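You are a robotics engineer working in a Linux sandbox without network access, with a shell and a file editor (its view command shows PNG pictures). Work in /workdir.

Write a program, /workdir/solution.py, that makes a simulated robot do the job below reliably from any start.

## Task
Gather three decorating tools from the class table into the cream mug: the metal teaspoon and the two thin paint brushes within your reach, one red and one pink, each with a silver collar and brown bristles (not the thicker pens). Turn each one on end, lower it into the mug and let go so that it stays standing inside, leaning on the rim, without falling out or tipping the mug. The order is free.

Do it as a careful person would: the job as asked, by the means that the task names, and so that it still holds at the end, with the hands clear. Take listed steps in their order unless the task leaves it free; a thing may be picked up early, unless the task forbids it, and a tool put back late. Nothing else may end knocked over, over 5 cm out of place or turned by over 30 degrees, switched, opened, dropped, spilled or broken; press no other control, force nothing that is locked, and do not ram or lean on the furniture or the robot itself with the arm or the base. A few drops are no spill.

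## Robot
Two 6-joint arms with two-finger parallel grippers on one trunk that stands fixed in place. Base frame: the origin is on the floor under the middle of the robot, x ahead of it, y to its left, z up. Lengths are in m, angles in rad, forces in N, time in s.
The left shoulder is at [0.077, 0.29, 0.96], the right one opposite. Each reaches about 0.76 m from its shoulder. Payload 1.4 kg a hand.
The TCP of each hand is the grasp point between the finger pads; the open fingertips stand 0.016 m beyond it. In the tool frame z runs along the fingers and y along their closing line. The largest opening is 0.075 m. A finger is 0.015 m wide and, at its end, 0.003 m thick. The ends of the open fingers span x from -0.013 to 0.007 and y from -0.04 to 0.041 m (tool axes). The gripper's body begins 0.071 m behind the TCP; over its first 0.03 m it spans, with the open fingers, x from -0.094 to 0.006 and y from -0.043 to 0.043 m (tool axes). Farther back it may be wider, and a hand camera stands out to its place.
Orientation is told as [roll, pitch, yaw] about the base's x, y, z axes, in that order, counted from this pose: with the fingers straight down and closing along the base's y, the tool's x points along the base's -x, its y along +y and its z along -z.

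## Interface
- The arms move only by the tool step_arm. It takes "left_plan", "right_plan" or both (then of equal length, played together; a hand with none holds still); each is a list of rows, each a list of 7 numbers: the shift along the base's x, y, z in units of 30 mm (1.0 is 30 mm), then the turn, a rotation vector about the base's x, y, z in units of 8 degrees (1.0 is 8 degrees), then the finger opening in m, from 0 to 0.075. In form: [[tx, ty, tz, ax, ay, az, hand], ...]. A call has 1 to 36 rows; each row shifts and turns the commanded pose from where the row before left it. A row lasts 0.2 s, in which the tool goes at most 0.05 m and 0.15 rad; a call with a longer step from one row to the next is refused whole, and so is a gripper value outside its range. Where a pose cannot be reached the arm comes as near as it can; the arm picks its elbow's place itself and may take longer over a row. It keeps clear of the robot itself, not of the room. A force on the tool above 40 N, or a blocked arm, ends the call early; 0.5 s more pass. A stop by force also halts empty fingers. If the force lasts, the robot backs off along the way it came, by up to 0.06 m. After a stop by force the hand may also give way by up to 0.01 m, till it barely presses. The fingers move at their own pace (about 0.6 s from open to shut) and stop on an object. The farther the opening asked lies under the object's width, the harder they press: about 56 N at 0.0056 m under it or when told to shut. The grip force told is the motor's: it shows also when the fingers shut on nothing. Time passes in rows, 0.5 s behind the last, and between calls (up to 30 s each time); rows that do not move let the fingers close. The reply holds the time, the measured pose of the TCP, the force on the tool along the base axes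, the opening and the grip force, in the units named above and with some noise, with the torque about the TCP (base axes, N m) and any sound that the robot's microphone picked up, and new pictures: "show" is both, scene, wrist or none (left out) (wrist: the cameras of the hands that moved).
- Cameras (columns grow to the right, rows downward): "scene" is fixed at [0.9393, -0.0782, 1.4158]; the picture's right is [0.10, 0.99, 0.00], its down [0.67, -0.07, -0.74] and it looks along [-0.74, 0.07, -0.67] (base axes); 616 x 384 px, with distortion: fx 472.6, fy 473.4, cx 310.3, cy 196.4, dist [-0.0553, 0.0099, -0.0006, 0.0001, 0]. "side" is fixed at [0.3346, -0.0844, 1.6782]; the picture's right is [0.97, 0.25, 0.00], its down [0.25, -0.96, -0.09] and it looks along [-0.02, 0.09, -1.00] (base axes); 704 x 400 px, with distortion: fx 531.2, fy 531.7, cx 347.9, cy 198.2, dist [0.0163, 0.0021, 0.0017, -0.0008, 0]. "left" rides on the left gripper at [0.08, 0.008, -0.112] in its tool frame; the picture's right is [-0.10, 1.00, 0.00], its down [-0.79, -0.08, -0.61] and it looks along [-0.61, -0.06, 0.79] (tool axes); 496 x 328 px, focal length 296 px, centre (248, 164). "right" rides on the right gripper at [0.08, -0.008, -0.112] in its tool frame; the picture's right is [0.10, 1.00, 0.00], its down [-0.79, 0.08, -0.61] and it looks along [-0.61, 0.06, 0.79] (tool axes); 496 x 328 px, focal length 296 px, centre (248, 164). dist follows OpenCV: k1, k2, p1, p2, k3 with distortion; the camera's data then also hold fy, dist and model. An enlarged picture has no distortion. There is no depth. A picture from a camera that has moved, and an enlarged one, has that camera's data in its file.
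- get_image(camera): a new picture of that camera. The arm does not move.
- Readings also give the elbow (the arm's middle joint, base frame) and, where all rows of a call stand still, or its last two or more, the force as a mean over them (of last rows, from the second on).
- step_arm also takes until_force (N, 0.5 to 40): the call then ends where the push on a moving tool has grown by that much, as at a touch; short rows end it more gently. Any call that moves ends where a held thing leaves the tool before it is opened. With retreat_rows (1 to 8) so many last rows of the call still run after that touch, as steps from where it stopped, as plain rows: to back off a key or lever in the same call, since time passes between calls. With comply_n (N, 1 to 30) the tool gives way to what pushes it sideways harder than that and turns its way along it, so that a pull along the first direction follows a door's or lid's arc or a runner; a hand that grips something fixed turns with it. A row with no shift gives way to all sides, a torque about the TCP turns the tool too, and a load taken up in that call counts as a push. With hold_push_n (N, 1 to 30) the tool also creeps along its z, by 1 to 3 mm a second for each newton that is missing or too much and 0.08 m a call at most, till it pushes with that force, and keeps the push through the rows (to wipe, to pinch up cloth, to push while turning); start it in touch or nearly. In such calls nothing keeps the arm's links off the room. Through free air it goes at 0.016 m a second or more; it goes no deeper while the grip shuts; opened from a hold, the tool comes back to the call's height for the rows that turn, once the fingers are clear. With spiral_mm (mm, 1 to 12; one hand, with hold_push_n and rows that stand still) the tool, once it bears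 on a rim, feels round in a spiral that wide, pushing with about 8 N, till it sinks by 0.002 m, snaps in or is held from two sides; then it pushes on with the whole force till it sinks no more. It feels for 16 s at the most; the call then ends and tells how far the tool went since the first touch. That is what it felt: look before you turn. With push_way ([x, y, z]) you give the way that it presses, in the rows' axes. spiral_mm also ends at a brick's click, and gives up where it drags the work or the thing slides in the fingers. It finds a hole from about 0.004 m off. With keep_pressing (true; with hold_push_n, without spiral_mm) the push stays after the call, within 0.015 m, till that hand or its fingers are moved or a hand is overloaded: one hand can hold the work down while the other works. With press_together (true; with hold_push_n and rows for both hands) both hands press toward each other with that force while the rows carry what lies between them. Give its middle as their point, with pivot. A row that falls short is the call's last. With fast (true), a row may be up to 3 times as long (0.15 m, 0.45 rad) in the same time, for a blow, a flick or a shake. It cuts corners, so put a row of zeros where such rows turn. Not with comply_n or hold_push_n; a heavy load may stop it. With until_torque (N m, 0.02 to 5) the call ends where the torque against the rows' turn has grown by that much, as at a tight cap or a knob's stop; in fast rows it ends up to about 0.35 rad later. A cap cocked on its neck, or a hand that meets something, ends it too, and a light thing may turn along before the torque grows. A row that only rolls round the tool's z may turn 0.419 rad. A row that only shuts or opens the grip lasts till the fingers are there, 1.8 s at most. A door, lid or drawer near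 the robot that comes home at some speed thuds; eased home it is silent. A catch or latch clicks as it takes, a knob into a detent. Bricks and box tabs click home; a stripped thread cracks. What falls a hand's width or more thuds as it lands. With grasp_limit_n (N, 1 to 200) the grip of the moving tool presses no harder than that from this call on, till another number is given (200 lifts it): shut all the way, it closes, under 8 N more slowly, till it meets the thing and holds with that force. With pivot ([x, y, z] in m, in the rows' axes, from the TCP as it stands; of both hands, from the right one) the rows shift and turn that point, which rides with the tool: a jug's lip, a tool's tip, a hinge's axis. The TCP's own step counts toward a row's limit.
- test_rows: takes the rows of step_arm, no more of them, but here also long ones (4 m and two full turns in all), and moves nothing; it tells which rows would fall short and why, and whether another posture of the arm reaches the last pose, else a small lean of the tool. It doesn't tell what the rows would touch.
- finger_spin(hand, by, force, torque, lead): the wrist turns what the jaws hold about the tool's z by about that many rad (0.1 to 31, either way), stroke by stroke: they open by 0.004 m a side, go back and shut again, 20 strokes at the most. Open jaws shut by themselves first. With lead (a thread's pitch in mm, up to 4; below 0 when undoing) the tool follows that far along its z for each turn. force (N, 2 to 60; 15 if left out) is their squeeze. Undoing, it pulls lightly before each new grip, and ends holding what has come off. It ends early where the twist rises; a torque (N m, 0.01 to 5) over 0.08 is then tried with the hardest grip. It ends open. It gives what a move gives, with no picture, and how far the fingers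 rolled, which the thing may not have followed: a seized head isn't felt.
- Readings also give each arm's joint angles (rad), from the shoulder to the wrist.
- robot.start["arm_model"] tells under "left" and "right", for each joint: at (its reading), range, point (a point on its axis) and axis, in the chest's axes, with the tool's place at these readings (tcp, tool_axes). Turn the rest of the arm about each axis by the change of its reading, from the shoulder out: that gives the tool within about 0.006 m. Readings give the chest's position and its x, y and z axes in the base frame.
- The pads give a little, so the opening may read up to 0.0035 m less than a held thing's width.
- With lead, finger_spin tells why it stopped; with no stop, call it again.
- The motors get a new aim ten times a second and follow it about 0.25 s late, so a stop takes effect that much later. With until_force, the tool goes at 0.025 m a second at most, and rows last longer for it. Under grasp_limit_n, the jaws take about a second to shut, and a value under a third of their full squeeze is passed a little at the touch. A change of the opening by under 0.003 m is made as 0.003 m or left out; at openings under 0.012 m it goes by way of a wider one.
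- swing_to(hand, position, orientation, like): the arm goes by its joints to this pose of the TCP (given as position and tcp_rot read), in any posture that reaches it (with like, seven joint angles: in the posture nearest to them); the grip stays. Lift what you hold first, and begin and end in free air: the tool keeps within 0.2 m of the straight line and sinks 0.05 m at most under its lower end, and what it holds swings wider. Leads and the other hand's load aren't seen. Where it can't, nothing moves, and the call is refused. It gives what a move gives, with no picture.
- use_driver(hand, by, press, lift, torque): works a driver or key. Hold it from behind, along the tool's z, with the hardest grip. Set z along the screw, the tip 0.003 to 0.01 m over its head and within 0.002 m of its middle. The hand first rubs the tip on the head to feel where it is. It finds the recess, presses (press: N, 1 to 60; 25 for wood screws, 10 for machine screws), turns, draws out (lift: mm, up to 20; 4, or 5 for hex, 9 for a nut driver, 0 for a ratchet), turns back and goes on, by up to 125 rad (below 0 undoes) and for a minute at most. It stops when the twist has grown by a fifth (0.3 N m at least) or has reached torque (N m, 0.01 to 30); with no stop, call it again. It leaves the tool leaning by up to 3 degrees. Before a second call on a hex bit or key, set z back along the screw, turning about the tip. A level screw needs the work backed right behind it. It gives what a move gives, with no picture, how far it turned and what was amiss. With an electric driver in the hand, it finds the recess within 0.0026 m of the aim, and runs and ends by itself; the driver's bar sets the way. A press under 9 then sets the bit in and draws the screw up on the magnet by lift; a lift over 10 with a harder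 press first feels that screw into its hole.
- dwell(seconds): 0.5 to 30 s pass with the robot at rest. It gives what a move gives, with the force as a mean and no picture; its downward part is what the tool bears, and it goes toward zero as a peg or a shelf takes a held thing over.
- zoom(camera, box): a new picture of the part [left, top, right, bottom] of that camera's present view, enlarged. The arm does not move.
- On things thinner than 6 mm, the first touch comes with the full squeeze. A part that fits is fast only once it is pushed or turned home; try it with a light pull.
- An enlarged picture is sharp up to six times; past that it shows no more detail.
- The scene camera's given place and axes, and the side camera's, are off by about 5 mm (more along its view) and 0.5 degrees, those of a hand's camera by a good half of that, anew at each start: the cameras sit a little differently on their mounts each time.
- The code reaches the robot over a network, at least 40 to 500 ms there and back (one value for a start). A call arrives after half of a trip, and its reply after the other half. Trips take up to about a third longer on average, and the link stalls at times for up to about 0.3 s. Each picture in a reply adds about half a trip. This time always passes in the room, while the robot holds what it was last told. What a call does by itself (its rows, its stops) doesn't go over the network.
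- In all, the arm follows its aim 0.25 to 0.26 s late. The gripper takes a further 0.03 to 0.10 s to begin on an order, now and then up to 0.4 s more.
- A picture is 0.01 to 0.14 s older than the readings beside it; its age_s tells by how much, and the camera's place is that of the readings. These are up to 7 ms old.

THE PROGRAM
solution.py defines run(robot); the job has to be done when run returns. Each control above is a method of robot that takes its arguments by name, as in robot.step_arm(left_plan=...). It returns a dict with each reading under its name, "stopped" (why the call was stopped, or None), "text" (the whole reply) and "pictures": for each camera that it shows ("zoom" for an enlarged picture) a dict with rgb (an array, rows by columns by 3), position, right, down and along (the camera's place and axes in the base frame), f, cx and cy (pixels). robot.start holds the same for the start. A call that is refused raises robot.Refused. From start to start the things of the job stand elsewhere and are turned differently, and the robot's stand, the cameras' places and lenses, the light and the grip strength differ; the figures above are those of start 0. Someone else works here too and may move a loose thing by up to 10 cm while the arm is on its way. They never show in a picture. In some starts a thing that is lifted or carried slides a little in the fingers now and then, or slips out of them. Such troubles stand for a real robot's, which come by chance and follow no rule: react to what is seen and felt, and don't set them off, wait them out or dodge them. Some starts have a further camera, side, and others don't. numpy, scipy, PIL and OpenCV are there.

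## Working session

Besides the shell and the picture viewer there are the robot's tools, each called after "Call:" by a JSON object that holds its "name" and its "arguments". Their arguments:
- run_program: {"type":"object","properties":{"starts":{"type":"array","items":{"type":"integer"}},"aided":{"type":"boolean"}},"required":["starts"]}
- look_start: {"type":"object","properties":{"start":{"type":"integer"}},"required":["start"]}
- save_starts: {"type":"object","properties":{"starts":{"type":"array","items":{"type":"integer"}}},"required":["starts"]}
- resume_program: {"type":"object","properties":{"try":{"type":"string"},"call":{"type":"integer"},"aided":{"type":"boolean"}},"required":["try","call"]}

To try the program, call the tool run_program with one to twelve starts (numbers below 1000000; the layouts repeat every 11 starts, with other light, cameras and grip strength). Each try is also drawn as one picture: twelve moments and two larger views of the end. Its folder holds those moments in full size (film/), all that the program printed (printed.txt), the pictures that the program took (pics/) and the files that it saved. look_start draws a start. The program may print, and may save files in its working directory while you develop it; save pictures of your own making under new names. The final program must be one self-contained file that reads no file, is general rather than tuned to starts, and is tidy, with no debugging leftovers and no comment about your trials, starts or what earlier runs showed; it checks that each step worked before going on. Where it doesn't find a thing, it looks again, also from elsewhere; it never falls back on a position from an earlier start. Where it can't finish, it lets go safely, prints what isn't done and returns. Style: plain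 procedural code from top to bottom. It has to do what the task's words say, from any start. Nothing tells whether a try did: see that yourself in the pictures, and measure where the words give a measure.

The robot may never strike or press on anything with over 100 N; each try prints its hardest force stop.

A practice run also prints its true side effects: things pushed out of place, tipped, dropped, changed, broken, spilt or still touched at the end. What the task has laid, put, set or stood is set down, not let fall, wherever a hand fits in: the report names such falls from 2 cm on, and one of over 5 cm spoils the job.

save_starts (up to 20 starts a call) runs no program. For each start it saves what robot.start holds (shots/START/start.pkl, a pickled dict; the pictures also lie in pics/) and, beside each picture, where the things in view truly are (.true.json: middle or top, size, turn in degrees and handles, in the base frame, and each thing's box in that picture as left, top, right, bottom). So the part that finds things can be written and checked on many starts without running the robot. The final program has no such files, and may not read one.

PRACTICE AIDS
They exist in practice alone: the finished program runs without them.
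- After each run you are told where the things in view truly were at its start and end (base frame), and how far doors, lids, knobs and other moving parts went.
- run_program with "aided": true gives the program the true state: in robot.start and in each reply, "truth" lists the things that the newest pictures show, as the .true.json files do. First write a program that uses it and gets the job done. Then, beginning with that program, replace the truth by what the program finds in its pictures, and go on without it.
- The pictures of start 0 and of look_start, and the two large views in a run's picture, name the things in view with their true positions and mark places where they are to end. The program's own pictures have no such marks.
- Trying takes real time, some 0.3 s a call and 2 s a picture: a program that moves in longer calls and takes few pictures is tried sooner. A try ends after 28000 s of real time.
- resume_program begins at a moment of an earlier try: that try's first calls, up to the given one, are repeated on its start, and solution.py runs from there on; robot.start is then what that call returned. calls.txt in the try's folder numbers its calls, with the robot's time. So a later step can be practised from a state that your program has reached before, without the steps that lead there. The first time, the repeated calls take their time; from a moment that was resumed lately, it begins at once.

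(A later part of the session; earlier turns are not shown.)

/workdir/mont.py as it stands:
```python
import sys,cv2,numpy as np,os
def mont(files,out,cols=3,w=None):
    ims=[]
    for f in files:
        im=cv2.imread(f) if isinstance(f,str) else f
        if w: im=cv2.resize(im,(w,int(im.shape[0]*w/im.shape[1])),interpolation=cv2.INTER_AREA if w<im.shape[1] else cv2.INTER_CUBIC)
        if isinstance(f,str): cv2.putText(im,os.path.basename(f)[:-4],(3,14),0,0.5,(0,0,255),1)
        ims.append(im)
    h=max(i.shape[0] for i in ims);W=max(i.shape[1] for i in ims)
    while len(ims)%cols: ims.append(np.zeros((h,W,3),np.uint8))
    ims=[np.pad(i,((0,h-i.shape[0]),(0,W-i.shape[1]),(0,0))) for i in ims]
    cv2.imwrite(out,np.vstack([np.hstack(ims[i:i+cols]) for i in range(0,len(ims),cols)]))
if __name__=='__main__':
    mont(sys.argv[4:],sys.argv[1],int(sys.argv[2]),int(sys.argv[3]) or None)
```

View /workdir/v/a.png

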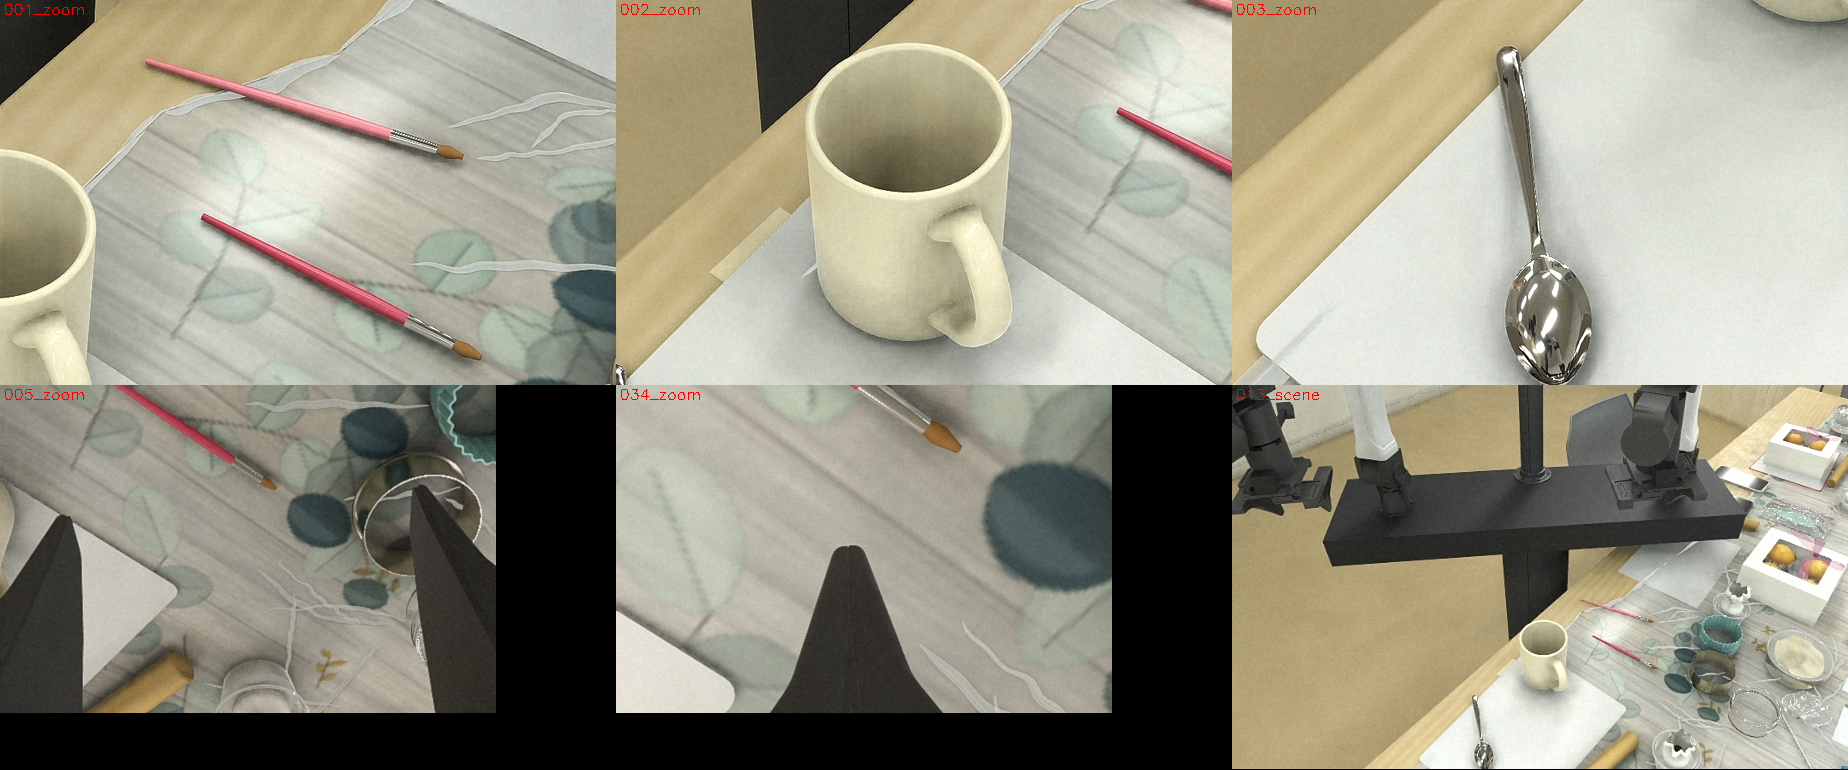

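View /workdir/v/b.png

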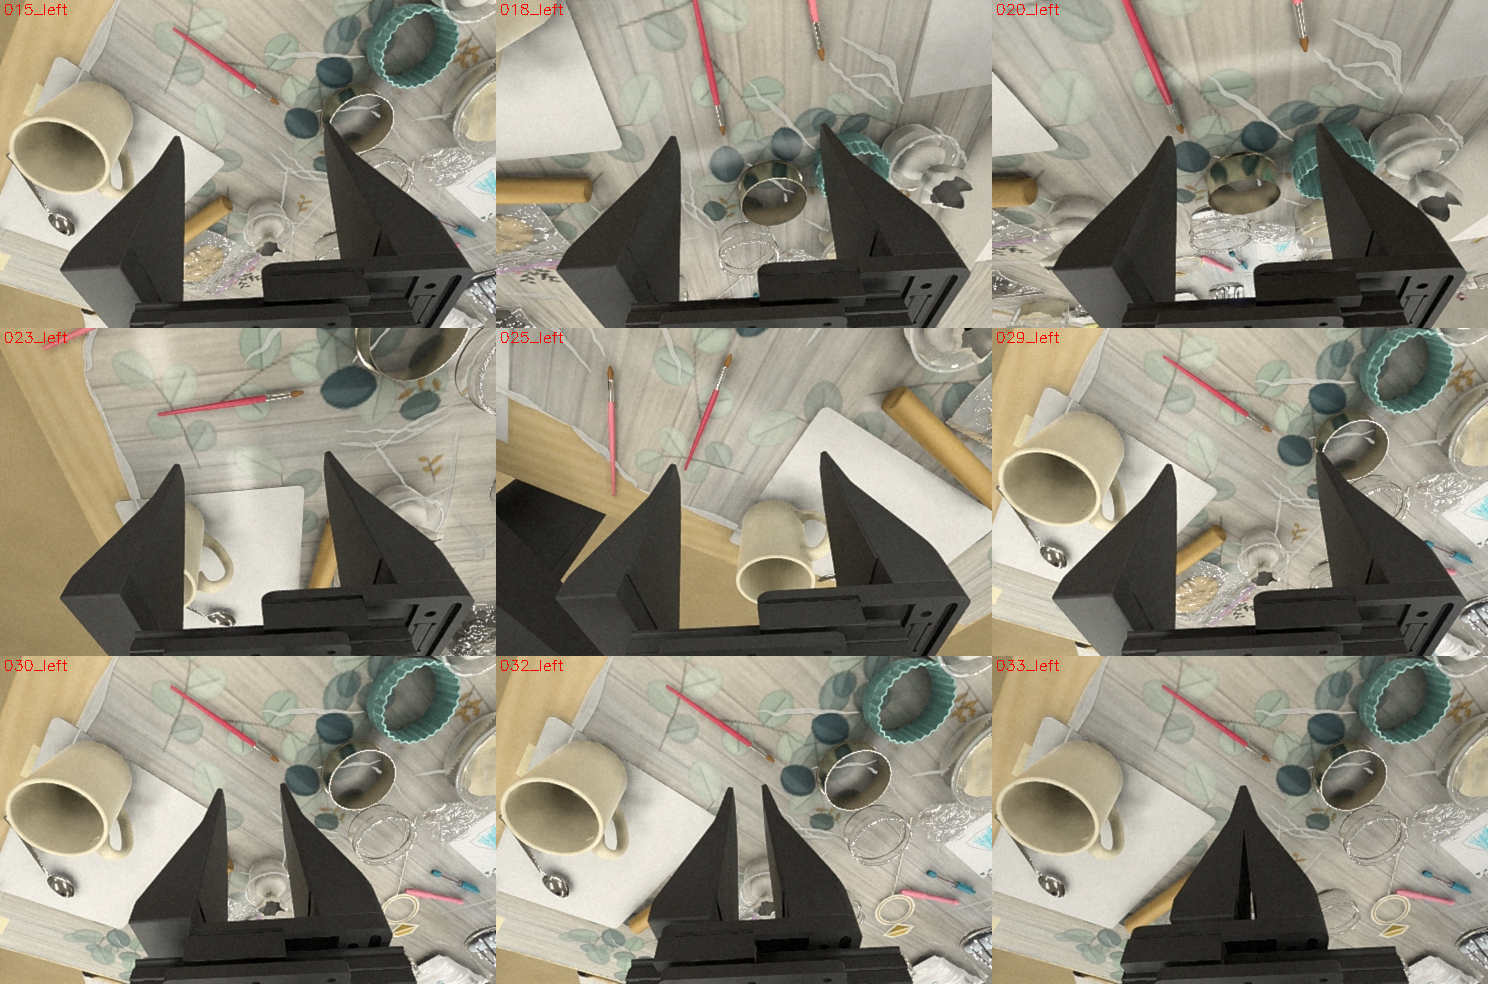

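```bash
cd /workdir; cat > geo.py <<'E'
import numpy as np,cv2
def camR(p): return np.array([p['right'],p['down'],p['along']],float)
def project(p,X):
    X=np.asarray(X,float);c=(X-p['position'])@camR(p).T
    z=np.maximum(c[...,2],1e-6);x=c[...,0]/z;y=c[...,1]/z
    if p.get('dist') is not None:
        k1,k2,p1,p2,k3=p['dist'];r=np.minimum(x*x+y*y,2.0);d=1+k1*r+k2*r*r+k3*r**3
        x,y=x*d+2*p1*x*y+p2*(r+2*x*x),y*d+p1*(r+2*y*y)+2*p2*x*y
    return np.stack([p['f']*x+p['cx'],p.get('fy',p['f'])*y+p['cy']],-1)
def ortho(p,x0,y0,nx,ny,res,z=0.73):
    X,Y=np.meshgrid(x0+res*np.arange(nx),y0+res*np.arange(ny))
    uv=project(p,np.stack([X,Y,np.full_like(X,z)],-1)).astype(np.float32)-0.5
    h,w=p['rgb'].shape[:2]
    ok=(uv[...,0]>0)&(uv[...,0]<w-1)&(uv[...,1]>0)&(uv[...,1]<h-1)
    return cv2.remap(p['rgb'],uv[...,0],uv[...,1],cv2.INTER_CUBIC),ok
E
cat > ba.py <<'E'
import pickle,numpy as np,cv2,sys
from geo import *; from kin import *
from scipy.optimize import least_squares
log=pickle.load(open('runs/002_start0/log.pkl','rb'))
print([ (t,list(r.get('pictures',{}))) for t,r in log])
print(log[15][1].keys(), log[15][1].get('truth')[:2])
pics=[];last=log[0][1]
for t,r in log:
    if 'left_position' in r: last=r
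    if 'left' in r.get('pictures',{}): pics.append((r['pictures']['left'],last))
x0,y0,res=0.2,-0.2,0.0007
ims=[]
for p,_ in pics[:7]:
    o,ok=ortho(p,x0,y0,700,900,res); ims.append(o[::-1,:,::-1].copy())
o,ok=ortho(log[0][1]['pictures']['side'],x0,y0,700,900,res); ims.append(o[::-1,:,::-1].copy())
for im in ims:
    for t in log[0][1]['truth']:
        if t['name'] in('paint brush','teaspoon'):
            a=np.radians(t['yaw']);d=np.array([np.cos(a),np.sin(a)])*t['size'][0]/2
            e=[((np.array(t['centre'][:2])+s*d-[x0,y0])/res) for s in(-1,1)]
            e=[(int(a),int(899-b)) for a,b in e]
            cv2.line(im,e[0],e[1],(255,0,0),1);cv2.circle(im,e[1],4,(255,0,0))
from mont import mont
mont(ims,'v/a.png',4,450)
E
python3 ba.py
```

```text
[('start', ['scene', 'right', 'left', 'side']), ('zoom', ['zoom']), ('zoom', ['zoom']), ('zoom', ['zoom']), ('zoom', ['zoom']), ('zoom', ['zoom']), ('zero', []), ('x', []), ('zero', []), ('x', []), ('test', []), ('swing', []), ('scene', ['scene']), ('swing', []), ('img', ['left']), ('swing', []), ('img', ['left']), ('swing', []), ('img', ['left']), ('swing', []), ('img', ['left']), ('swing', []), ('img', ['left']), ('swing', []), ('img', ['left']), ('grip', ['left']), ('grip', ['left']), ('grip', ['left']), ('zoom', ['zoom'])]
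dict_keys(['stopped', 'text', 'time', 'left_position', 'left_tcp_rot', 'left_ft_force', 'left_wrist_torque', 'left_opening', 'left_grasp_force', 'left_joint angles', 'left_elbow', 'right_position', 'right_tcp_rot', 'right_ft_force', 'right_wrist_torque', 'right_opening', 'right_grasp_force', 'right_joint angles', 'right_elbow', 'chest position', 'chest axes', 'truth', 'pictures']) [{'name': 'paint brush', 'centre': [0.29, 0.136, 0.733], 'size': [0.156, 0.007, 0.007], 'yaw': 59.0, 'tilt': 0, 'foot_top_z': [0.73, 0.737]}, {'name': 'desk mug', 'top': [0.428, -0.025, 0.739], 'size': [0.051, 0.051], 'yaw': 20.0}]
```

View /workdir/v/a.png

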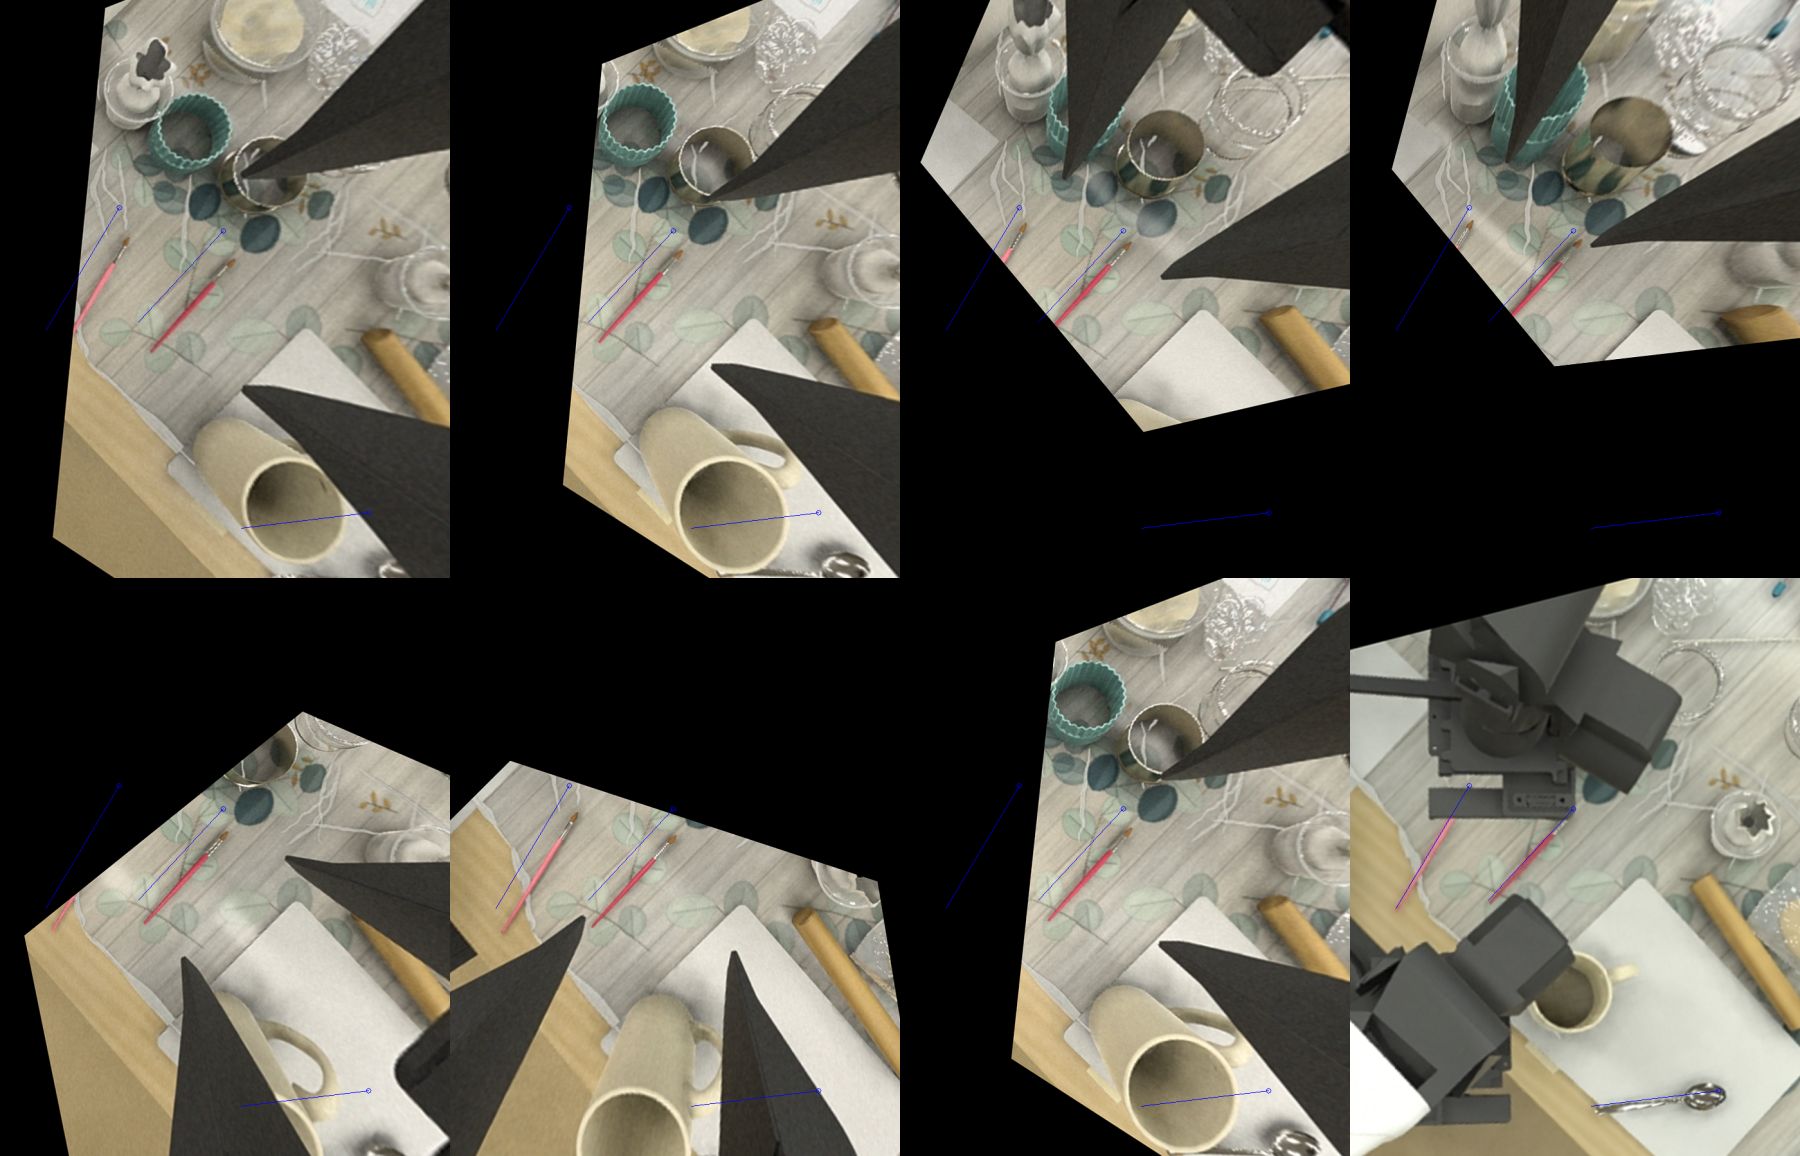

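```bash
cd /workdir; cat > solution.py <<'E'
import numpy as np, pickle, time
def run(robot):
    log=[]
    def keep(tag,r):
        log.append((tag,r)); return r
    s=keep('start',robot.start)
    keep('swing',robot.swing_to(hand='right',position=[0.2,-0.5,1.0],orientation=[0,0,-0.8]))
    keep('swing',robot.swing_to(hand='left',position=[0.2,0.55,1.0],orientation=[0,0,0.8]))
    p=keep('scene',robot.get_image(camera='side'))['pictures']['side']
    for box in [(0,0,352,200),(352,0,704,200),(0,200,352,400),(352,200,704,400),(176,100,528,300)]:
        keep('ref',robot.zoom(camera='side',box=list(box)))
    rng=np.random.default_rng(1)
    for hand,sg in (('left',1),('right',-1)):
        n=0
        for k in range(80):
            p=[rng.uniform(0.42,0.62),sg*rng.uniform(-0.1,0.22),rng.uniform(0.89,0.95)]
            o=[rng.uniform(-0.3,0.3)*0,rng.uniform(-0.4,0.9),rng.uniform(-2.6,2.6)]
            try:
                keep('swing',robot.swing_to(hand=hand,position=p,orientation=o))
            except robot.Refused as e: continue
            keep('img',robot.get_image(camera=hand)); n+=1
            if n>=14: break
        keep('swing',robot.swing_to(hand=hand,position=[0.35,sg*0.25,1.0],orientation=[0,0,0]))
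        keep('swing',robot.swing_to(hand=hand,position=[0.2,sg*0.55,1.0],orientation=[0,0,sg*0.8]))
    pickle.dump(log,open('log.pkl','wb'))
E
```

```text
(no output)
```

Call:
{"name": "run_program", "arguments": {"starts": [0,3,10], "aided": true}}

```text
start 0: the program ran to its end; ended at 90 s after 191 calls; force stops 0; side effects: none; picture: runs/003_start0/film.png
truly, at the start (base frame, m): paint brush middle [0.29, 0.136, 0.733], turned 59.0 degrees; desk mug top [0.428, -0.025, 0.739], turned 20.0 degrees; paint brush middle [0.397, 0.128, 0.733], turned 47.0 degrees; teaspoon middle [0.532, -0.138, 0.739], turned 7.0 degrees; mug middle [0.445, -0.019, 0.779], turned 20.0 degrees; dusting pouch middle [0.335, 0.353, 0.78], turned 125.0 degrees; fluted pastry cutter middle [0.391, 0.312, 0.748], turned 45.0 degrees; large round pastry cutter middle [0.469, 0.266, 0.745], turned 45.0 degrees; cornflour pot middle [0.335, 0.353, 0.749], turned 45.0 degrees; work mat middle [0.537, -0.066, 0.731], turned 45.0 degrees; white paper sheet middle [0.142, 0.323, 0.73], its own corners [[0.17, 0.166, 0.73], [0.3, 0.304, 0.73], [0.115, 0.48, 0.73], [-0.015, 0.342, 0.73]], 100% lying open; dusting pouch middle [0.617, 0.152, 0.774], turned 85.0 degrees; glass ramekin middle [0.557, 0.303, 0.749], turned 45.0 degrees; buttercream tub lid middle [0.467, 0.424, 0.772], turned 145.0 degrees; plain cupcake middle [0.257, 0.462, 0.763], turned -68.0 degrees; cornflour pot middle [0.617, 0.152, 0.749], turned 45.0 degrees
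truly, at the end (base frame, m): paint brush middle [0.29, 0.136, 0.733], turned 59.0 degrees; desk mug top [0.428, -0.025, 0.739], turned 20.0 degrees; paint brush middle [0.397, 0.128, 0.733], turned 47.0 degrees; teaspoon middle [0.532, -0.138, 0.739], turned 7.0 degrees; cupcake box lid middle [0.266, 0.518, 0.793], turned to -0.0 degrees (shut 0.0, open 125.0); plain cupcake middle [0.202, 0.519, 0.763], turned 138.0 degrees; plain cupcake middle [0.259, 0.574, 0.763], turned -145.0 degrees; cupcake box middle [0.258, 0.518, 0.765], turned 44.0 degrees; plain cupcake middle [0.257, 0.462, 0.763], turned -68.0 degrees; plain cupcake middle [0.314, 0.517, 0.763], turned 9.0 degrees; dusting pouch middle [0.335, 0.353, 0.78], turned 125.0 degrees; wooden rolling pin middle [0.001, 0.473, 0.743], turned 49.0 degrees; cornflour pot middle [0.335, 0.353, 0.749], turned 45.0 degrees; large mint fondant bag middle [0.011, 0.677, 0.74], turned 135.0 degrees; white paper sheet middle [0.142, 0.323, 0.73], its own corners [[0.17, 0.166, 0.73], [0.3, 0.304, 0.73], [0.115, 0.48, 0.73], [-0.015, 0.342, 0.73]], 100% lying open; buttercream tub lid middle [0.467, 0.424, 0.772], turned 145.0 degrees
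truly, parts that move: cupcake box lid turns from 0 (shut) to 125 (open) degrees: -0 at the start, -0 to -0 on the way, -0 at the end

start 3: the program ran to its end; ended at 132 s after 191 calls; force stops 0; side effects: none; picture: runs/003_start3/film.png
truly, at the start (base frame, m): paint brush middle [0.515, 0.319, 0.733], turned 16.0 degrees; desk mug top [0.504, 0.002, 0.739], turned -91.0 degrees; paint brush middle [0.522, 0.15, 0.733], turned -166.0 degrees; teaspoon middle [0.581, -0.177, 0.739], turned -172.0 degrees; mug middle [0.504, -0.016, 0.779], turned -91.0 degrees; work mat middle [0.583, -0.076, 0.731], turned 0.0 degrees; wooden rolling pin middle [0.71, -0.079, 0.743], turned 80.0 degrees; white paper sheet middle [0.579, 0.478, 0.73], its own corners [[0.487, 0.348, 0.73], [0.677, 0.353, 0.73], [0.671, 0.608, 0.73], [0.481, 0.603, 0.73]], 100% lying open
truly, at the end (base frame, m): paint brush middle [0.515, 0.319, 0.733], turned 16.0 degrees; desk mug top [0.504, 0.002, 0.739], turned -91.0 degrees; paint brush middle [0.522, 0.15, 0.733], turned -166.0 degrees; teaspoon middle [0.581, -0.177, 0.739], turned -172.0 degrees
truly, parts that move: plain cupcake box lid turns from 0 (shut) to 125 (open) degrees: 143.2 at the start, 143.2 to 143.2 on the way, 143.2 at the end

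start 10: the program ran to its end; ended at 80 s after 191 calls; force stops 0; side effects: none; picture: runs/003_start10/film.png
truly, at the start (base frame, m): paint brush middle [0.412, 0.157, 0.733], turned 178.0 degrees; paint brush middle [0.424, -0.008, 0.733], turned 32.0 degrees; teaspoon middle [0.485, -0.291, 0.739], turned 84.0 degrees; mug middle [0.368, -0.172, 0.779], turned 118.0 degrees; work mat middle [0.433, -0.226, 0.731], turned 0.0 degrees; white paper sheet middle [0.429, 0.328, 0.73], its own corners [[0.337, 0.198, 0.73], [0.527, 0.203, 0.73], [0.521, 0.458, 0.73], [0.331, 0.453, 0.73]], 100% lying open; wooden rolling pin middle [0.435, 0.534, 0.743], turned 4.0 degrees; wooden rolling pin middle [0.56, -0.229, 0.743], turned 80.0 degrees; mobile phone middle [0.406, 0.612, 0.734], turned 4.0 degrees; yellow fondant bag middle [0.647, -0.269, 0.74], turned 2.0 degrees; dusting pouch middle [0.644, -0.128, 0.774], turned 40.0 degrees; plain cupcake middle [0.61, 0.424, 0.763], turned 93.0 degrees; plain cupcake middle [0.608, 0.345, 0.763], turned -113.0 degrees; cornflour pot middle [0.644, -0.128, 0.749], turned 0.0 degrees; cupcake box lid middle [0.654, 0.379, 0.793], turned to -0.0 degrees (shut 0.0, open 125.0); dusting pouch middle [0.587, 0.213, 0.78], turned 80.0 degrees
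truly, at the end (base frame, m): paint brush middle [0.412, 0.157, 0.733], turned 178.0 degrees; paint brush middle [0.424, -0.008, 0.733], turned 32.0 degrees; teaspoon middle [0.485, -0.291, 0.739], turned 84.0 degrees; wooden rolling pin middle [0.435, 0.534, 0.743], turned 4.0 degrees; white paper sheet middle [0.429, 0.328, 0.73], its own corners [[0.337, 0.198, 0.73], [0.527, 0.203, 0.73], [0.521, 0.458, 0.73], [0.331, 0.453, 0.73]], 100% lying open
truly, parts that move: cupcake box lid turns from 0 (shut) to 125 (open) degrees: -0 at the start, -0 to -0 on the way, -0 at the end
```

```bash
cd /workdir; cat > ba.py <<'E'
import pickle,numpy as np,cv2,sys
from geo import *; from kin import *
from scipy.optimize import least_squares
x0,y0,res,nx,ny=0.1,-0.55,0.001,900,1100
def feat(o,ok):
    g=np.log(o.astype(np.float32).mean(2)+10)
    ok=ok&(o.max(2)>75)
    ok=cv2.erode(ok.astype(np.uint8),np.ones((5,5)))>0
    m=ok.astype(np.float32)
    f=cv2.GaussianBlur(g*m,(0,0),1.0)/(cv2.GaussianBlur(m,(0,0),1.0)+1e-6)-cv2.GaussianBlur(g*m,(0,0),5)/(cv2.GaussianBlur(m,(0,0),5)+1e-6)
    return (np.tanh(f/0.05)*m).astype(np.float32),ok
def moved(p,x):
    D=Rot.from_rotvec(x[:3]).as_matrix()
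    q=dict(p);q['position']=p['position']+x[3:]
    for k in('right','down','along'): q[k]=D@p[k]
    return q
def register(p,F,OK):
    x=np.zeros(6)
    for S,H,thr in((50,20,6),(14,16,2.5),(6,14,1.3)):
        q=moved(p,x)
        o,ok=ortho(q,x0,y0,nx,ny,res)
        X,Y=np.meshgrid(x0+res*np.arange(nx),y0+res*np.arange(ny))
        ok&=np.hypot(X-q['position'][0],Y-q['position'][1])<0.4
        f,ok=feat(o,ok)
        A=[];B=[]
        for v in range(S+H,ny-S-H,14):
            for u in range(S+H,nx-S-H,14):
                if not ok[v-H:v+H+1,u-H:u+H+1].all() or not OK[v,u]: continue
                m=cv2.matchTemplate(F[v-H-S:v+H+S+1,u-H-S:u+H+S+1],f[v-H:v+H+1,u-H:u+H+1],cv2.TM_CCOEFF_NORMED)
                _,mx,_,(a,b)=cv2.minMaxLoc(m)
                if mx<0.5 or a in(0,2*S) or b in(0,2*S): continue
                da=0.5*(m[b,a-1]-m[b,a+1])/(m[b,a-1]-2*mx+m[b,a+1]-1e-9);db=0.5*(m[b-1,a]-m[b+1,a])/(m[b-1,a]-2*mx+m[b+1,a]-1e-9)
                A.append([x0+u*res,y0+v*res,0.73]);B.append([x0+(u+a+da-S)*res,y0+(v+b+db-S)*res,0.73])
        if len(A)<8: return None,len(A),0
        A=np.array(A);B=np.array(B)
        Hm,inl=cv2.estimateAffine2D(A[:,:2]*1000,B[:,:2]*1000,ransacReprojThreshold=thr)
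        inl=inl.ravel()>0
        uv=project(q,A[inl]);B=B[inl]
        r=least_squares(lambda x:np.r_[(project(moved(p,x),B)-uv).ravel(),x[:3]/0.1,x[3:]/0.02],x,loss='soft_l1',f_scale=0.7)
        x=r.x
    return x,inl.sum(),np.median(np.abs(r.fun))
if __name__=='__main__':
  np.set_printoptions(precision=1,suppress=True,linewidth=200)
  out=[]
  for run in sys.argv[1:]:
    log=pickle.load(open(run+'/log.pkl','rb'))
    R=np.zeros((ny,nx,3),np.uint8);OK=np.zeros((ny,nx),bool)
    for t,r in log:
        if t=='ref':
            o,ok=ortho(r['pictures']['zoom'],x0,y0,nx,ny,res);R[ok]=o[ok];OK|=ok
    cv2.imwrite('v/ref.png',R[::-1,:,::-1])
    F,OK=feat(R,OK)
    print(run)
    for t,r in log:
        if 'left_position' in r: last=r
        if t=='img':
            hand=list(r['pictures'])[0];p=r['pictures'][hand]
            x,n,e=register(p,F,OK)
            if x is None or n<15: print(hand,'fail',n);continue
            P=np.array(last[hand+'_position']);D=Rot.from_rotvec(x[:3]).as_matrix()
            dt=p['position']+x[3:]+D@(P-p['position'])-P
            q=np.array(last[hand+'_joint angles'])
            print(hand,n,round(e,2),'rot',np.degrees(x[:3]),'cam',x[3:]*1000,'tcp',dt*1000,'q',np.degrees(q[[0,1,3,4,5,6]]).round())
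            out.append(dict(run=run,hand=hand,x=x,n=n,q=q,P=P,rpy=last[hand+'_tcp_rot'],cam=p['position'],model=log[0][1]['arm_model'][hand]))
  pickle.dump(out,open('v/err.pkl','wb'))
E
time python3 ba.py runs/003_start0 runs/003_start3 runs/003_start10
```

```text
runs/003_start0
left 136 0.18 rot [4.  3.3 0.6] cam [-0.4 -1.6 12. ] tcp [-5.2  5.9  3.4] q [19. 39. 68. 60. 88. -9.]
left 173 0.15 rot [ 3.7  3.1 -0. ] cam [ 9.3 -8.8 -3.4] tcp [ 4.1 -2.7  2.7] q [ 17.  32.  74.  76.  98. 107.]
left 142 0.22 rot [4.3 2.8 0.8] cam [ 1.  -2.   9.4] tcp [-3.5  6.5  3.7] q [25. 40. 59. 70. 94. 20.]
left 128 0.16 rot [5.  1.3 0.7] cam [ 7.7  7.  14.1] tcp [ 6.1 16.3  8.4] q [ 36.  47.  57.  76.  88. -73.]
left fail 8
left 140 0.13 rot [ 3.6 -0.1  0.4] cam [19.6  1.4 18. ] tcp [20.2  7.6 15. ] q [  39.   51.   48.   78.   90. -103.]
left 120 0.11 rot [5.1 1.  0.3] cam [12.5  3.8 11.4] tcp [10.7 14.4  8.1] q [ 43.  52.  45.  82.  98. -81.]
left 264 0.11 rot [ 6.6 -0.3  0.1] cam [ 8.1 -3.1  0.8] tcp [ 8.8 11.9  2.2] q [ 63.  76.  20.  80. 140. -83.]
left 207 0.1 rot [ 2.3 -2.   0.5] cam [17.9 -2.  31.1] tcp [22.9  3.  28.7] q [ 42.  43.  67.  70. 105. -96.]
left 217 0.11 rot [4.8 2.3 0.2] cam [ 7.  -9.6 -1.1] tcp [2.2 0.3 1.2] q [26. 52. 46. 81. 85. 78.]
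left 128 0.16 rot [4.8 1.4 0.7] cam [ 9.3  9.1 11.8] tcp [ 7.6 17.4  7.2] q [ 35.  50.  48.  82.  86. -83.]
left 215 0.14 rot [3.8 3.  0.4] cam [ 4.  -0.1 15.2] tcp [-1.6  7.9  8.9] q [ 18.  43.  65.  73.  90. -24.]
left 219 0.18 rot [ 2.2  4.5 -0.7] cam [ 17.4 -11.2   8.4] tcp [ 6.4 -6.   7.4] q [-8. 54. 64. 83. 45. 61.]
left 292 0.17 rot [3.8 8.8 0.8] cam [  7.4  -9.8 -26.2] tcp [-13.9  -0.6 -27.2] q [ 7. 61. 28. 78. 66. 98.]
right 35 0.19 rot [-1.5  0.7  1.2] cam [ 2.5 -1.9  1.5] tcp [-0.8 -4.5 -1.1] q [ 11.  37.  60.  80.  70. -86.]
right 48 0.34 rot [-1.2 -0.1  2.7] cam [ -4.1 -12.6 -11.8] tcp [ -0.3 -14.4 -10.1] q [12. 33. 80. 67. 86. 97.]
right 113 0.1 rot [-1.4  0.5  1.5] cam [4.8 1.9 0.5] tcp [ 3.  -1.4 -0.1] q [-3. 57. 54. 82. 46. 71.]
right 34 0.28 rot [-2.8  0.5  1.4] cam [ 6.8 -2.8 -3.8] tcp [ 6.  -9.7 -3.1] q [  47.   38.   87.   47.  125. -104.]
right 110 0.13 rot [-1.9  0.7  1.6] cam [ 2.1  3.4 -3.3] tcp [ 0.9 -0.9 -2.9] q [ 3. 43. 73. 63. 61. 92.]
right 49 0.14 rot [-1.3  1.2  1.5] cam [ 8.8 -6.6 -1.7] tcp [ 4.4 -9.7 -2.9] q [ 22.  38.  65.  77.  78. -86.]
right 39 0.22 rot [-1.5  1.2  1.8] cam [ 9.1 -4.6 -0.5] tcp [ 4.2 -8.2 -2. ] q [ 20.  43.  63.  74.  71. -89.]
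right 64 0.22 rot [-3.7  1.2  1.3] cam [10.2  6.2  0.5] tcp [ 7.9 -2.2  1.9] q [ 48.  35.  88.  55. 135. -93.]
right 93 0.25 rot [-3.5  2.   0.5] cam [12.5  7.3  5. ] tcp [ 8.  -0.7  6.8] q [ 32.  44.  85.  51. 139. -91.]
right 123 0.07 rot [-1.7  1.   1.8] cam [ 9.6 -2.8  4.8] tcp [ 5.5 -5.7  2.8] q [ 19.  50.  50.  85.  96. -46.]
right 34 0.29 rot [-1.3  1.2  1.6] cam [ 8.8 -7.7 -2.9] tcp [  4.1 -10.1  -4.8] q [ 24.  33.  78.  65.  78. -66.]
right 169 0.08 rot [-1.7  1.3  1.2] cam [ 7.1  4.4 -3.3] tcp [ 3.8  0.5 -3.7] q [ -1.  53.  57.  58.  51. 106.]
right 20 0.28 rot [-3.3 -2.1  1.4] cam [-8.3  1.2  1.5] tcp [-3.7 -7.3 -0.2] q [  36.   19.  106.   47.  108. -114.]
right 43 0.25 rot [-2.3  0.2  2.4] cam [-3.  -9.5 -6.1] tcp [ -0.2 -10.6  -3.3] q [26. 32. 79. 67. 99. 80.]
runs/003_start3
left 202 0.13 rot [-0.8  0.1 -0.6] cam [-0.4  1.5 -3.2] tcp [-1.1 -0.6 -2.5] q [19. 39. 67. 61. 88. -9.]
left 176 0.11 rot [-1.7  0.4 -0.2] cam [-5.4 -3.   1.5] tcp [-5.7 -6.  -1.3] q [ 17.  32.  74.  77.  98. 107.]
left 262 0.11 rot [-0.7  0.6 -0.4] cam [-0.5  2.5 -1.2] tcp [-1.7  0.7 -2.1] q [25. 40. 59. 71. 94. 20.]
left 24 0.34 rot [ 1.   3.1 -0.5] cam [ 17.3 -11.9  -4.5] tcp [10.8 -9.7 -3.9] q [ 36.  47.  57.  76.  88. -73.]
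left 39 0.19 rot [-0.9  0.7  0.1] cam [ 3.5  1.2 -4.6] tcp [ 2.3 -0.4 -3.4] q [ 39.  62.  28.  86.  88. -32.]
left 15 0.23 rot [-2.1 -3.5  0.6] cam [-19.9  18.1   3.7] tcp [-12.5  13.4   1.3] q [  39.   50.   49.   82.   90. -103.]
left 20 0.37 rot [-5.1 -1.9  1. ] cam [-14.4  10.6 -38. ] tcp [ -9.6  -0.6 -34.3] q [ 43.  52.  45.  83.  98. -81.]
left 61 0.32 rot [-0.3  2.1  0. ] cam [10.4 -2.4 -5.1] tcp [ 5.6 -3.1 -6. ] q [ 63.  77.  19.  88. 140. -83.]
left 33 0.3 rot [-0.4  0.7 -0.2] cam [ 3.  -7.2 -4.1] tcp [ 1.2 -7.8 -3.4] q [ 42.  42.  67.  70. 105. -96.]
left 179 0.11 rot [-0.8  0.6 -0.3] cam [-3.4 -1.9 -0.6] tcp [-4.4 -3.8 -1.8] q [26. 52. 45. 84. 85. 78.]
left 19 0.21 rot [ 0.1  0.2 -0.3] cam [ 3.9 -6.2  2.3] tcp [ 3.3 -5.7  2.3] q [ 35.  51.  48.  82.  85. -83.]
left 186 0.18 rot [-1.2  0.4  0. ] cam [ 1.7  2.8 -2.8] tcp [ 0.9  0.4 -2. ] q [ 18.  43.  65.  73.  90. -24.]
left 203 0.15 rot [-1.2 -1.5  0.6] cam [-5.8 -0.7  3.9] tcp [-2.  -3.3  4.7] q [-8. 54. 64. 82. 45. 62.]
left 318 0.13 rot [-1.4  0.1 -0.3] cam [-2.9 -1.3  3.7] tcp [-2.9 -4.5  3.1] q [ 7. 63. 25. 88. 66. 98.]
right fail 11
right 160 0.11 rot [-2.  -0.1 -2.5] cam [ 5.3 -4.6 -4.4] tcp [ 2.3 -9.1 -1.7] q [12. 32. 81. 67. 86. 97.]
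right 75 0.26 rot [-1.9  2.9 -1.1] cam [11.  -0.3 -1. ] tcp [ 4.6 -4.9 -1.9] q [-3. 57. 55. 82. 46. 71.]
right 88 0.16 rot [-0.5 -1.9 -2.2] cam [-4.9 -9.7  3.4] tcp [ -0.7 -10.7   3.4] q [  47.   38.   88.   46.  125. -104.]
right 78 0.14 rot [-2.1  1.9 -2.2] cam [ 8.4  0.9 -2.2] tcp [ 3.3 -4.3 -1.8] q [ 3. 43. 72. 63. 60. 92.]
right 27 0.19 rot [-2.2  0.4 -2.4] cam [-6.3 -7.9  4.2] tcp [ -3.  -10.    0.9] q [ 22.  38.  65.  77.  78. -86.]
right 37 0.14 rot [-2.3  0.6 -2.2] cam [-8.  -7.2  2.2] tcp [-4.9 -8.7 -1.4] q [ 20.  43.  63.  73.  71. -89.]
right 136 0.21 rot [-0.  -2.2 -1.5] cam [-5.7 -9.   4.7] tcp [-1.1 -9.4  5.3] q [ 48.  34.  88.  55. 135. -93.]
right 211 0.14 rot [-0.4 -2.6 -1.6] cam [-5.9 -9.2  4. ] tcp [ -0.8 -10.5   4.8] q [ 32.  44.  85.  51. 139. -91.]
right 88 0.16 rot [-1.8 -1.3 -2.2] cam [-6.5 -2.5 -0.2] tcp [-1.5 -7.2 -1.6] q [ 19.  50.  50.  86.  96. -46.]
right 16 0.33 rot [-7.3 -2.9 -2.8] cam [-22.9  20.6  11.3] tcp [-13.2   8.5  -1. ] q [ 24.  33.  78.  65.  78. -66.]
right 94 0.18 rot [-1.3  2.  -2.1] cam [ 7.2 -2.2 -4.5] tcp [ 2.6 -5.6 -4.9] q [ -2.  53.  58.  58.  51. 106.]
right fail 7
right 70 0.18 rot [-1.5 -1.1 -2.4] cam [ 2.9  0.5 -1.2] tcp [ 1.5 -4.5  1.9] q [26. 32. 79. 67. 99. 80.]
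runs/003_start10
left 148 0.11 rot [ 2.5  2.1 -2.2] cam [4.8 1.8 4.9] tcp [-0.7  2.5 -0.7] q [19. 39. 67. 61. 88. -9.]
left 67 0.23 rot [ 2.5  2.6 -2.3] cam [-0.3 -4.7 -6.2] tcp [-0.6 -0.7 -2.2] q [ 17.  32.  74.  77.  98. 107.]
left 170 0.09 rot [ 2.8  2.  -1.9] cam [4.2 5.2 3.1] tcp [ 0.4  6.5 -1. ] q [25. 40. 58. 70. 94. 20.]
left 224 0.13 rot [ 2.8  1.5 -2.2] cam [8.8 0.1 2.6] tcp [ 3.1  6.8 -0.1] q [ 35.  46.  57.  75.  88. -73.]
left 125 0.2 rot [ 5.8  3.9 -1.7] cam [ -2.3  10.5 -11.1] tcp [-12.   20.2 -22. ] q [ 39.  63.  25.  81.  88. -32.]
left 220 0.13 rot [ 0.2 -1.8 -2.1] cam [12.4 -4.4 19.5] tcp [14.3 -1.5 17.2] q [  39.   51.   48.   83.   90. -104.]
left 230 0.12 rot [ 3.   1.5 -2.3] cam [10.2 -1.2  1.6] tcp [5.1 7.  0.5] q [ 43.  52.  45.  83.  98. -81.]
left 277 0.13 rot [ 6.3  1.4 -1.6] cam [ 7.7 -5.2 -7.5] tcp [ 4.8  8.5 -6.5] q [ 63.  77.  20.  82. 140. -83.]
left 285 0.12 rot [ 1.1 -0.9 -2.1] cam [13.9 -7.4 16.8] tcp [14.8 -3.3 15.6] q [ 42.  43.  66.  71. 104. -96.]
left 285 0.1 rot [ 2.5  1.3 -2.5] cam [-0.2  1.4 -3.1] tcp [-0.7  4.2 -2.1] q [26. 52. 45. 84. 85. 78.]
left 227 0.15 rot [ 2.6  1.5 -2.1] cam [8.3 0.7 0.4] tcp [ 2.9  7.5 -1.3] q [ 35.  50.  48.  82.  86. -83.]
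left 191 0.19 rot [ 1.6  2.2 -2.2] cam [7.3 3.5 3.8] tcp [0.7 4.6 0.3] q [ 18.  43.  65.  73.  90. -24.]
left 277 0.1 rot [ 0.4  0.8 -2. ] cam [ 3.9 -4.7 -0.2] tcp [ 0.8 -3.8 -0.4] q [-7. 54. 64. 82. 45. 62.]
left 147 0.14 rot [ 2.6  5.9 -1.8] cam [ -3.7  -4.7 -29. ] tcp [-16.6   0.8 -29.3] q [ 7. 62. 26. 81. 66. 98.]
right 181 0.1 rot [-1.1 -0.4 -0.7] cam [-3.8 -0.4  3.7] tcp [-1.9 -1.7  1.4] q [ 11.  37.  60.  80.  70. -86.]
right 133 0.1 rot [-0.8 -0.5 -0.8] cam [ 1.7  2.7 -1. ] tcp [1.6 0.9 0.1] q [12. 32. 81. 67. 86. 97.]
right 184 0.14 rot [-0.5  0.4 -0.2] cam [ 2.5  0.  -1.8] tcp [ 1.7 -1.1 -2. ] q [-3. 57. 54. 83. 46. 71.]
right 139 0.18 rot [-0.2 -1.3 -0.7] cam [-3.7 -1.4  3.6] tcp [-0.6 -1.8  3.5] q [  47.   38.   88.   47.  125. -104.]
right 192 0.25 rot [-0.5 -0.  -0.4] cam [ 0.4  1.  -1. ] tcp [ 0.3 -0.2 -0.8] q [ 3. 43. 73. 63. 61. 92.]
right 192 0.09 rot [-1.1 -0.6 -1. ] cam [-3.6 -2.7  2.4] tcp [-0.9 -3.8  0.2] q [ 21.  38.  65.  77.  78. -86.]
right 195 0.1 rot [-1.3 -0.7 -0.7] cam [-4.1 -0.6  4.1] tcp [-1.8 -1.8  1.3] q [ 20.  43.  63.  74.  71. -90.]
right 192 0.15 rot [ 0.1 -1.9 -0.3] cam [-6.7 -0.6  3.1] tcp [-2.3 -0.4  3.6] q [ 48.  34.  88.  55. 135. -93.]
right 193 0.13 rot [-0.4 -1.9 -0.4] cam [-6.2 -0.1  3.3] tcp [-1.9 -1.   3.9] q [ 32.  44.  85.  51. 139. -91.]
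right 160 0.1 rot [-1.  -1.1 -0.7] cam [-4.4  3.5  3.2] tcp [-1.3  1.   2.6] q [ 19.  49.  51.  85.  96. -46.]
right 211 0.09 rot [-1.3 -0.6 -1.1] cam [-4.6 -0.2  3.8] tcp [-1.7 -2.2  1.4] q [ 24.  33.  78.  65.  78. -66.]
right 244 0.15 rot [-0.7  0.8 -0.6] cam [3.9 3.1 0.8] tcp [2.2 1.4 0.6] q [ -1.  53.  57.  59.  51. 106.]
right 111 0.12 rot [-0.1 -1.1 -0.8] cam [-1.3 -4.   3.7] tcp [ 1.4 -3.7  3. ] q [  36.   19.  106.   47.  109. -114.]
right 111 0.2 rot [-0.1 -0.8 -0.8] cam [-1.   3.2  1. ] tcp [-0.7  2.1  2. ] q [26. 32. 79. 67. 98. 80.]
real	1m25.226s
user	1m19.512s
sys	0m7.697s
```

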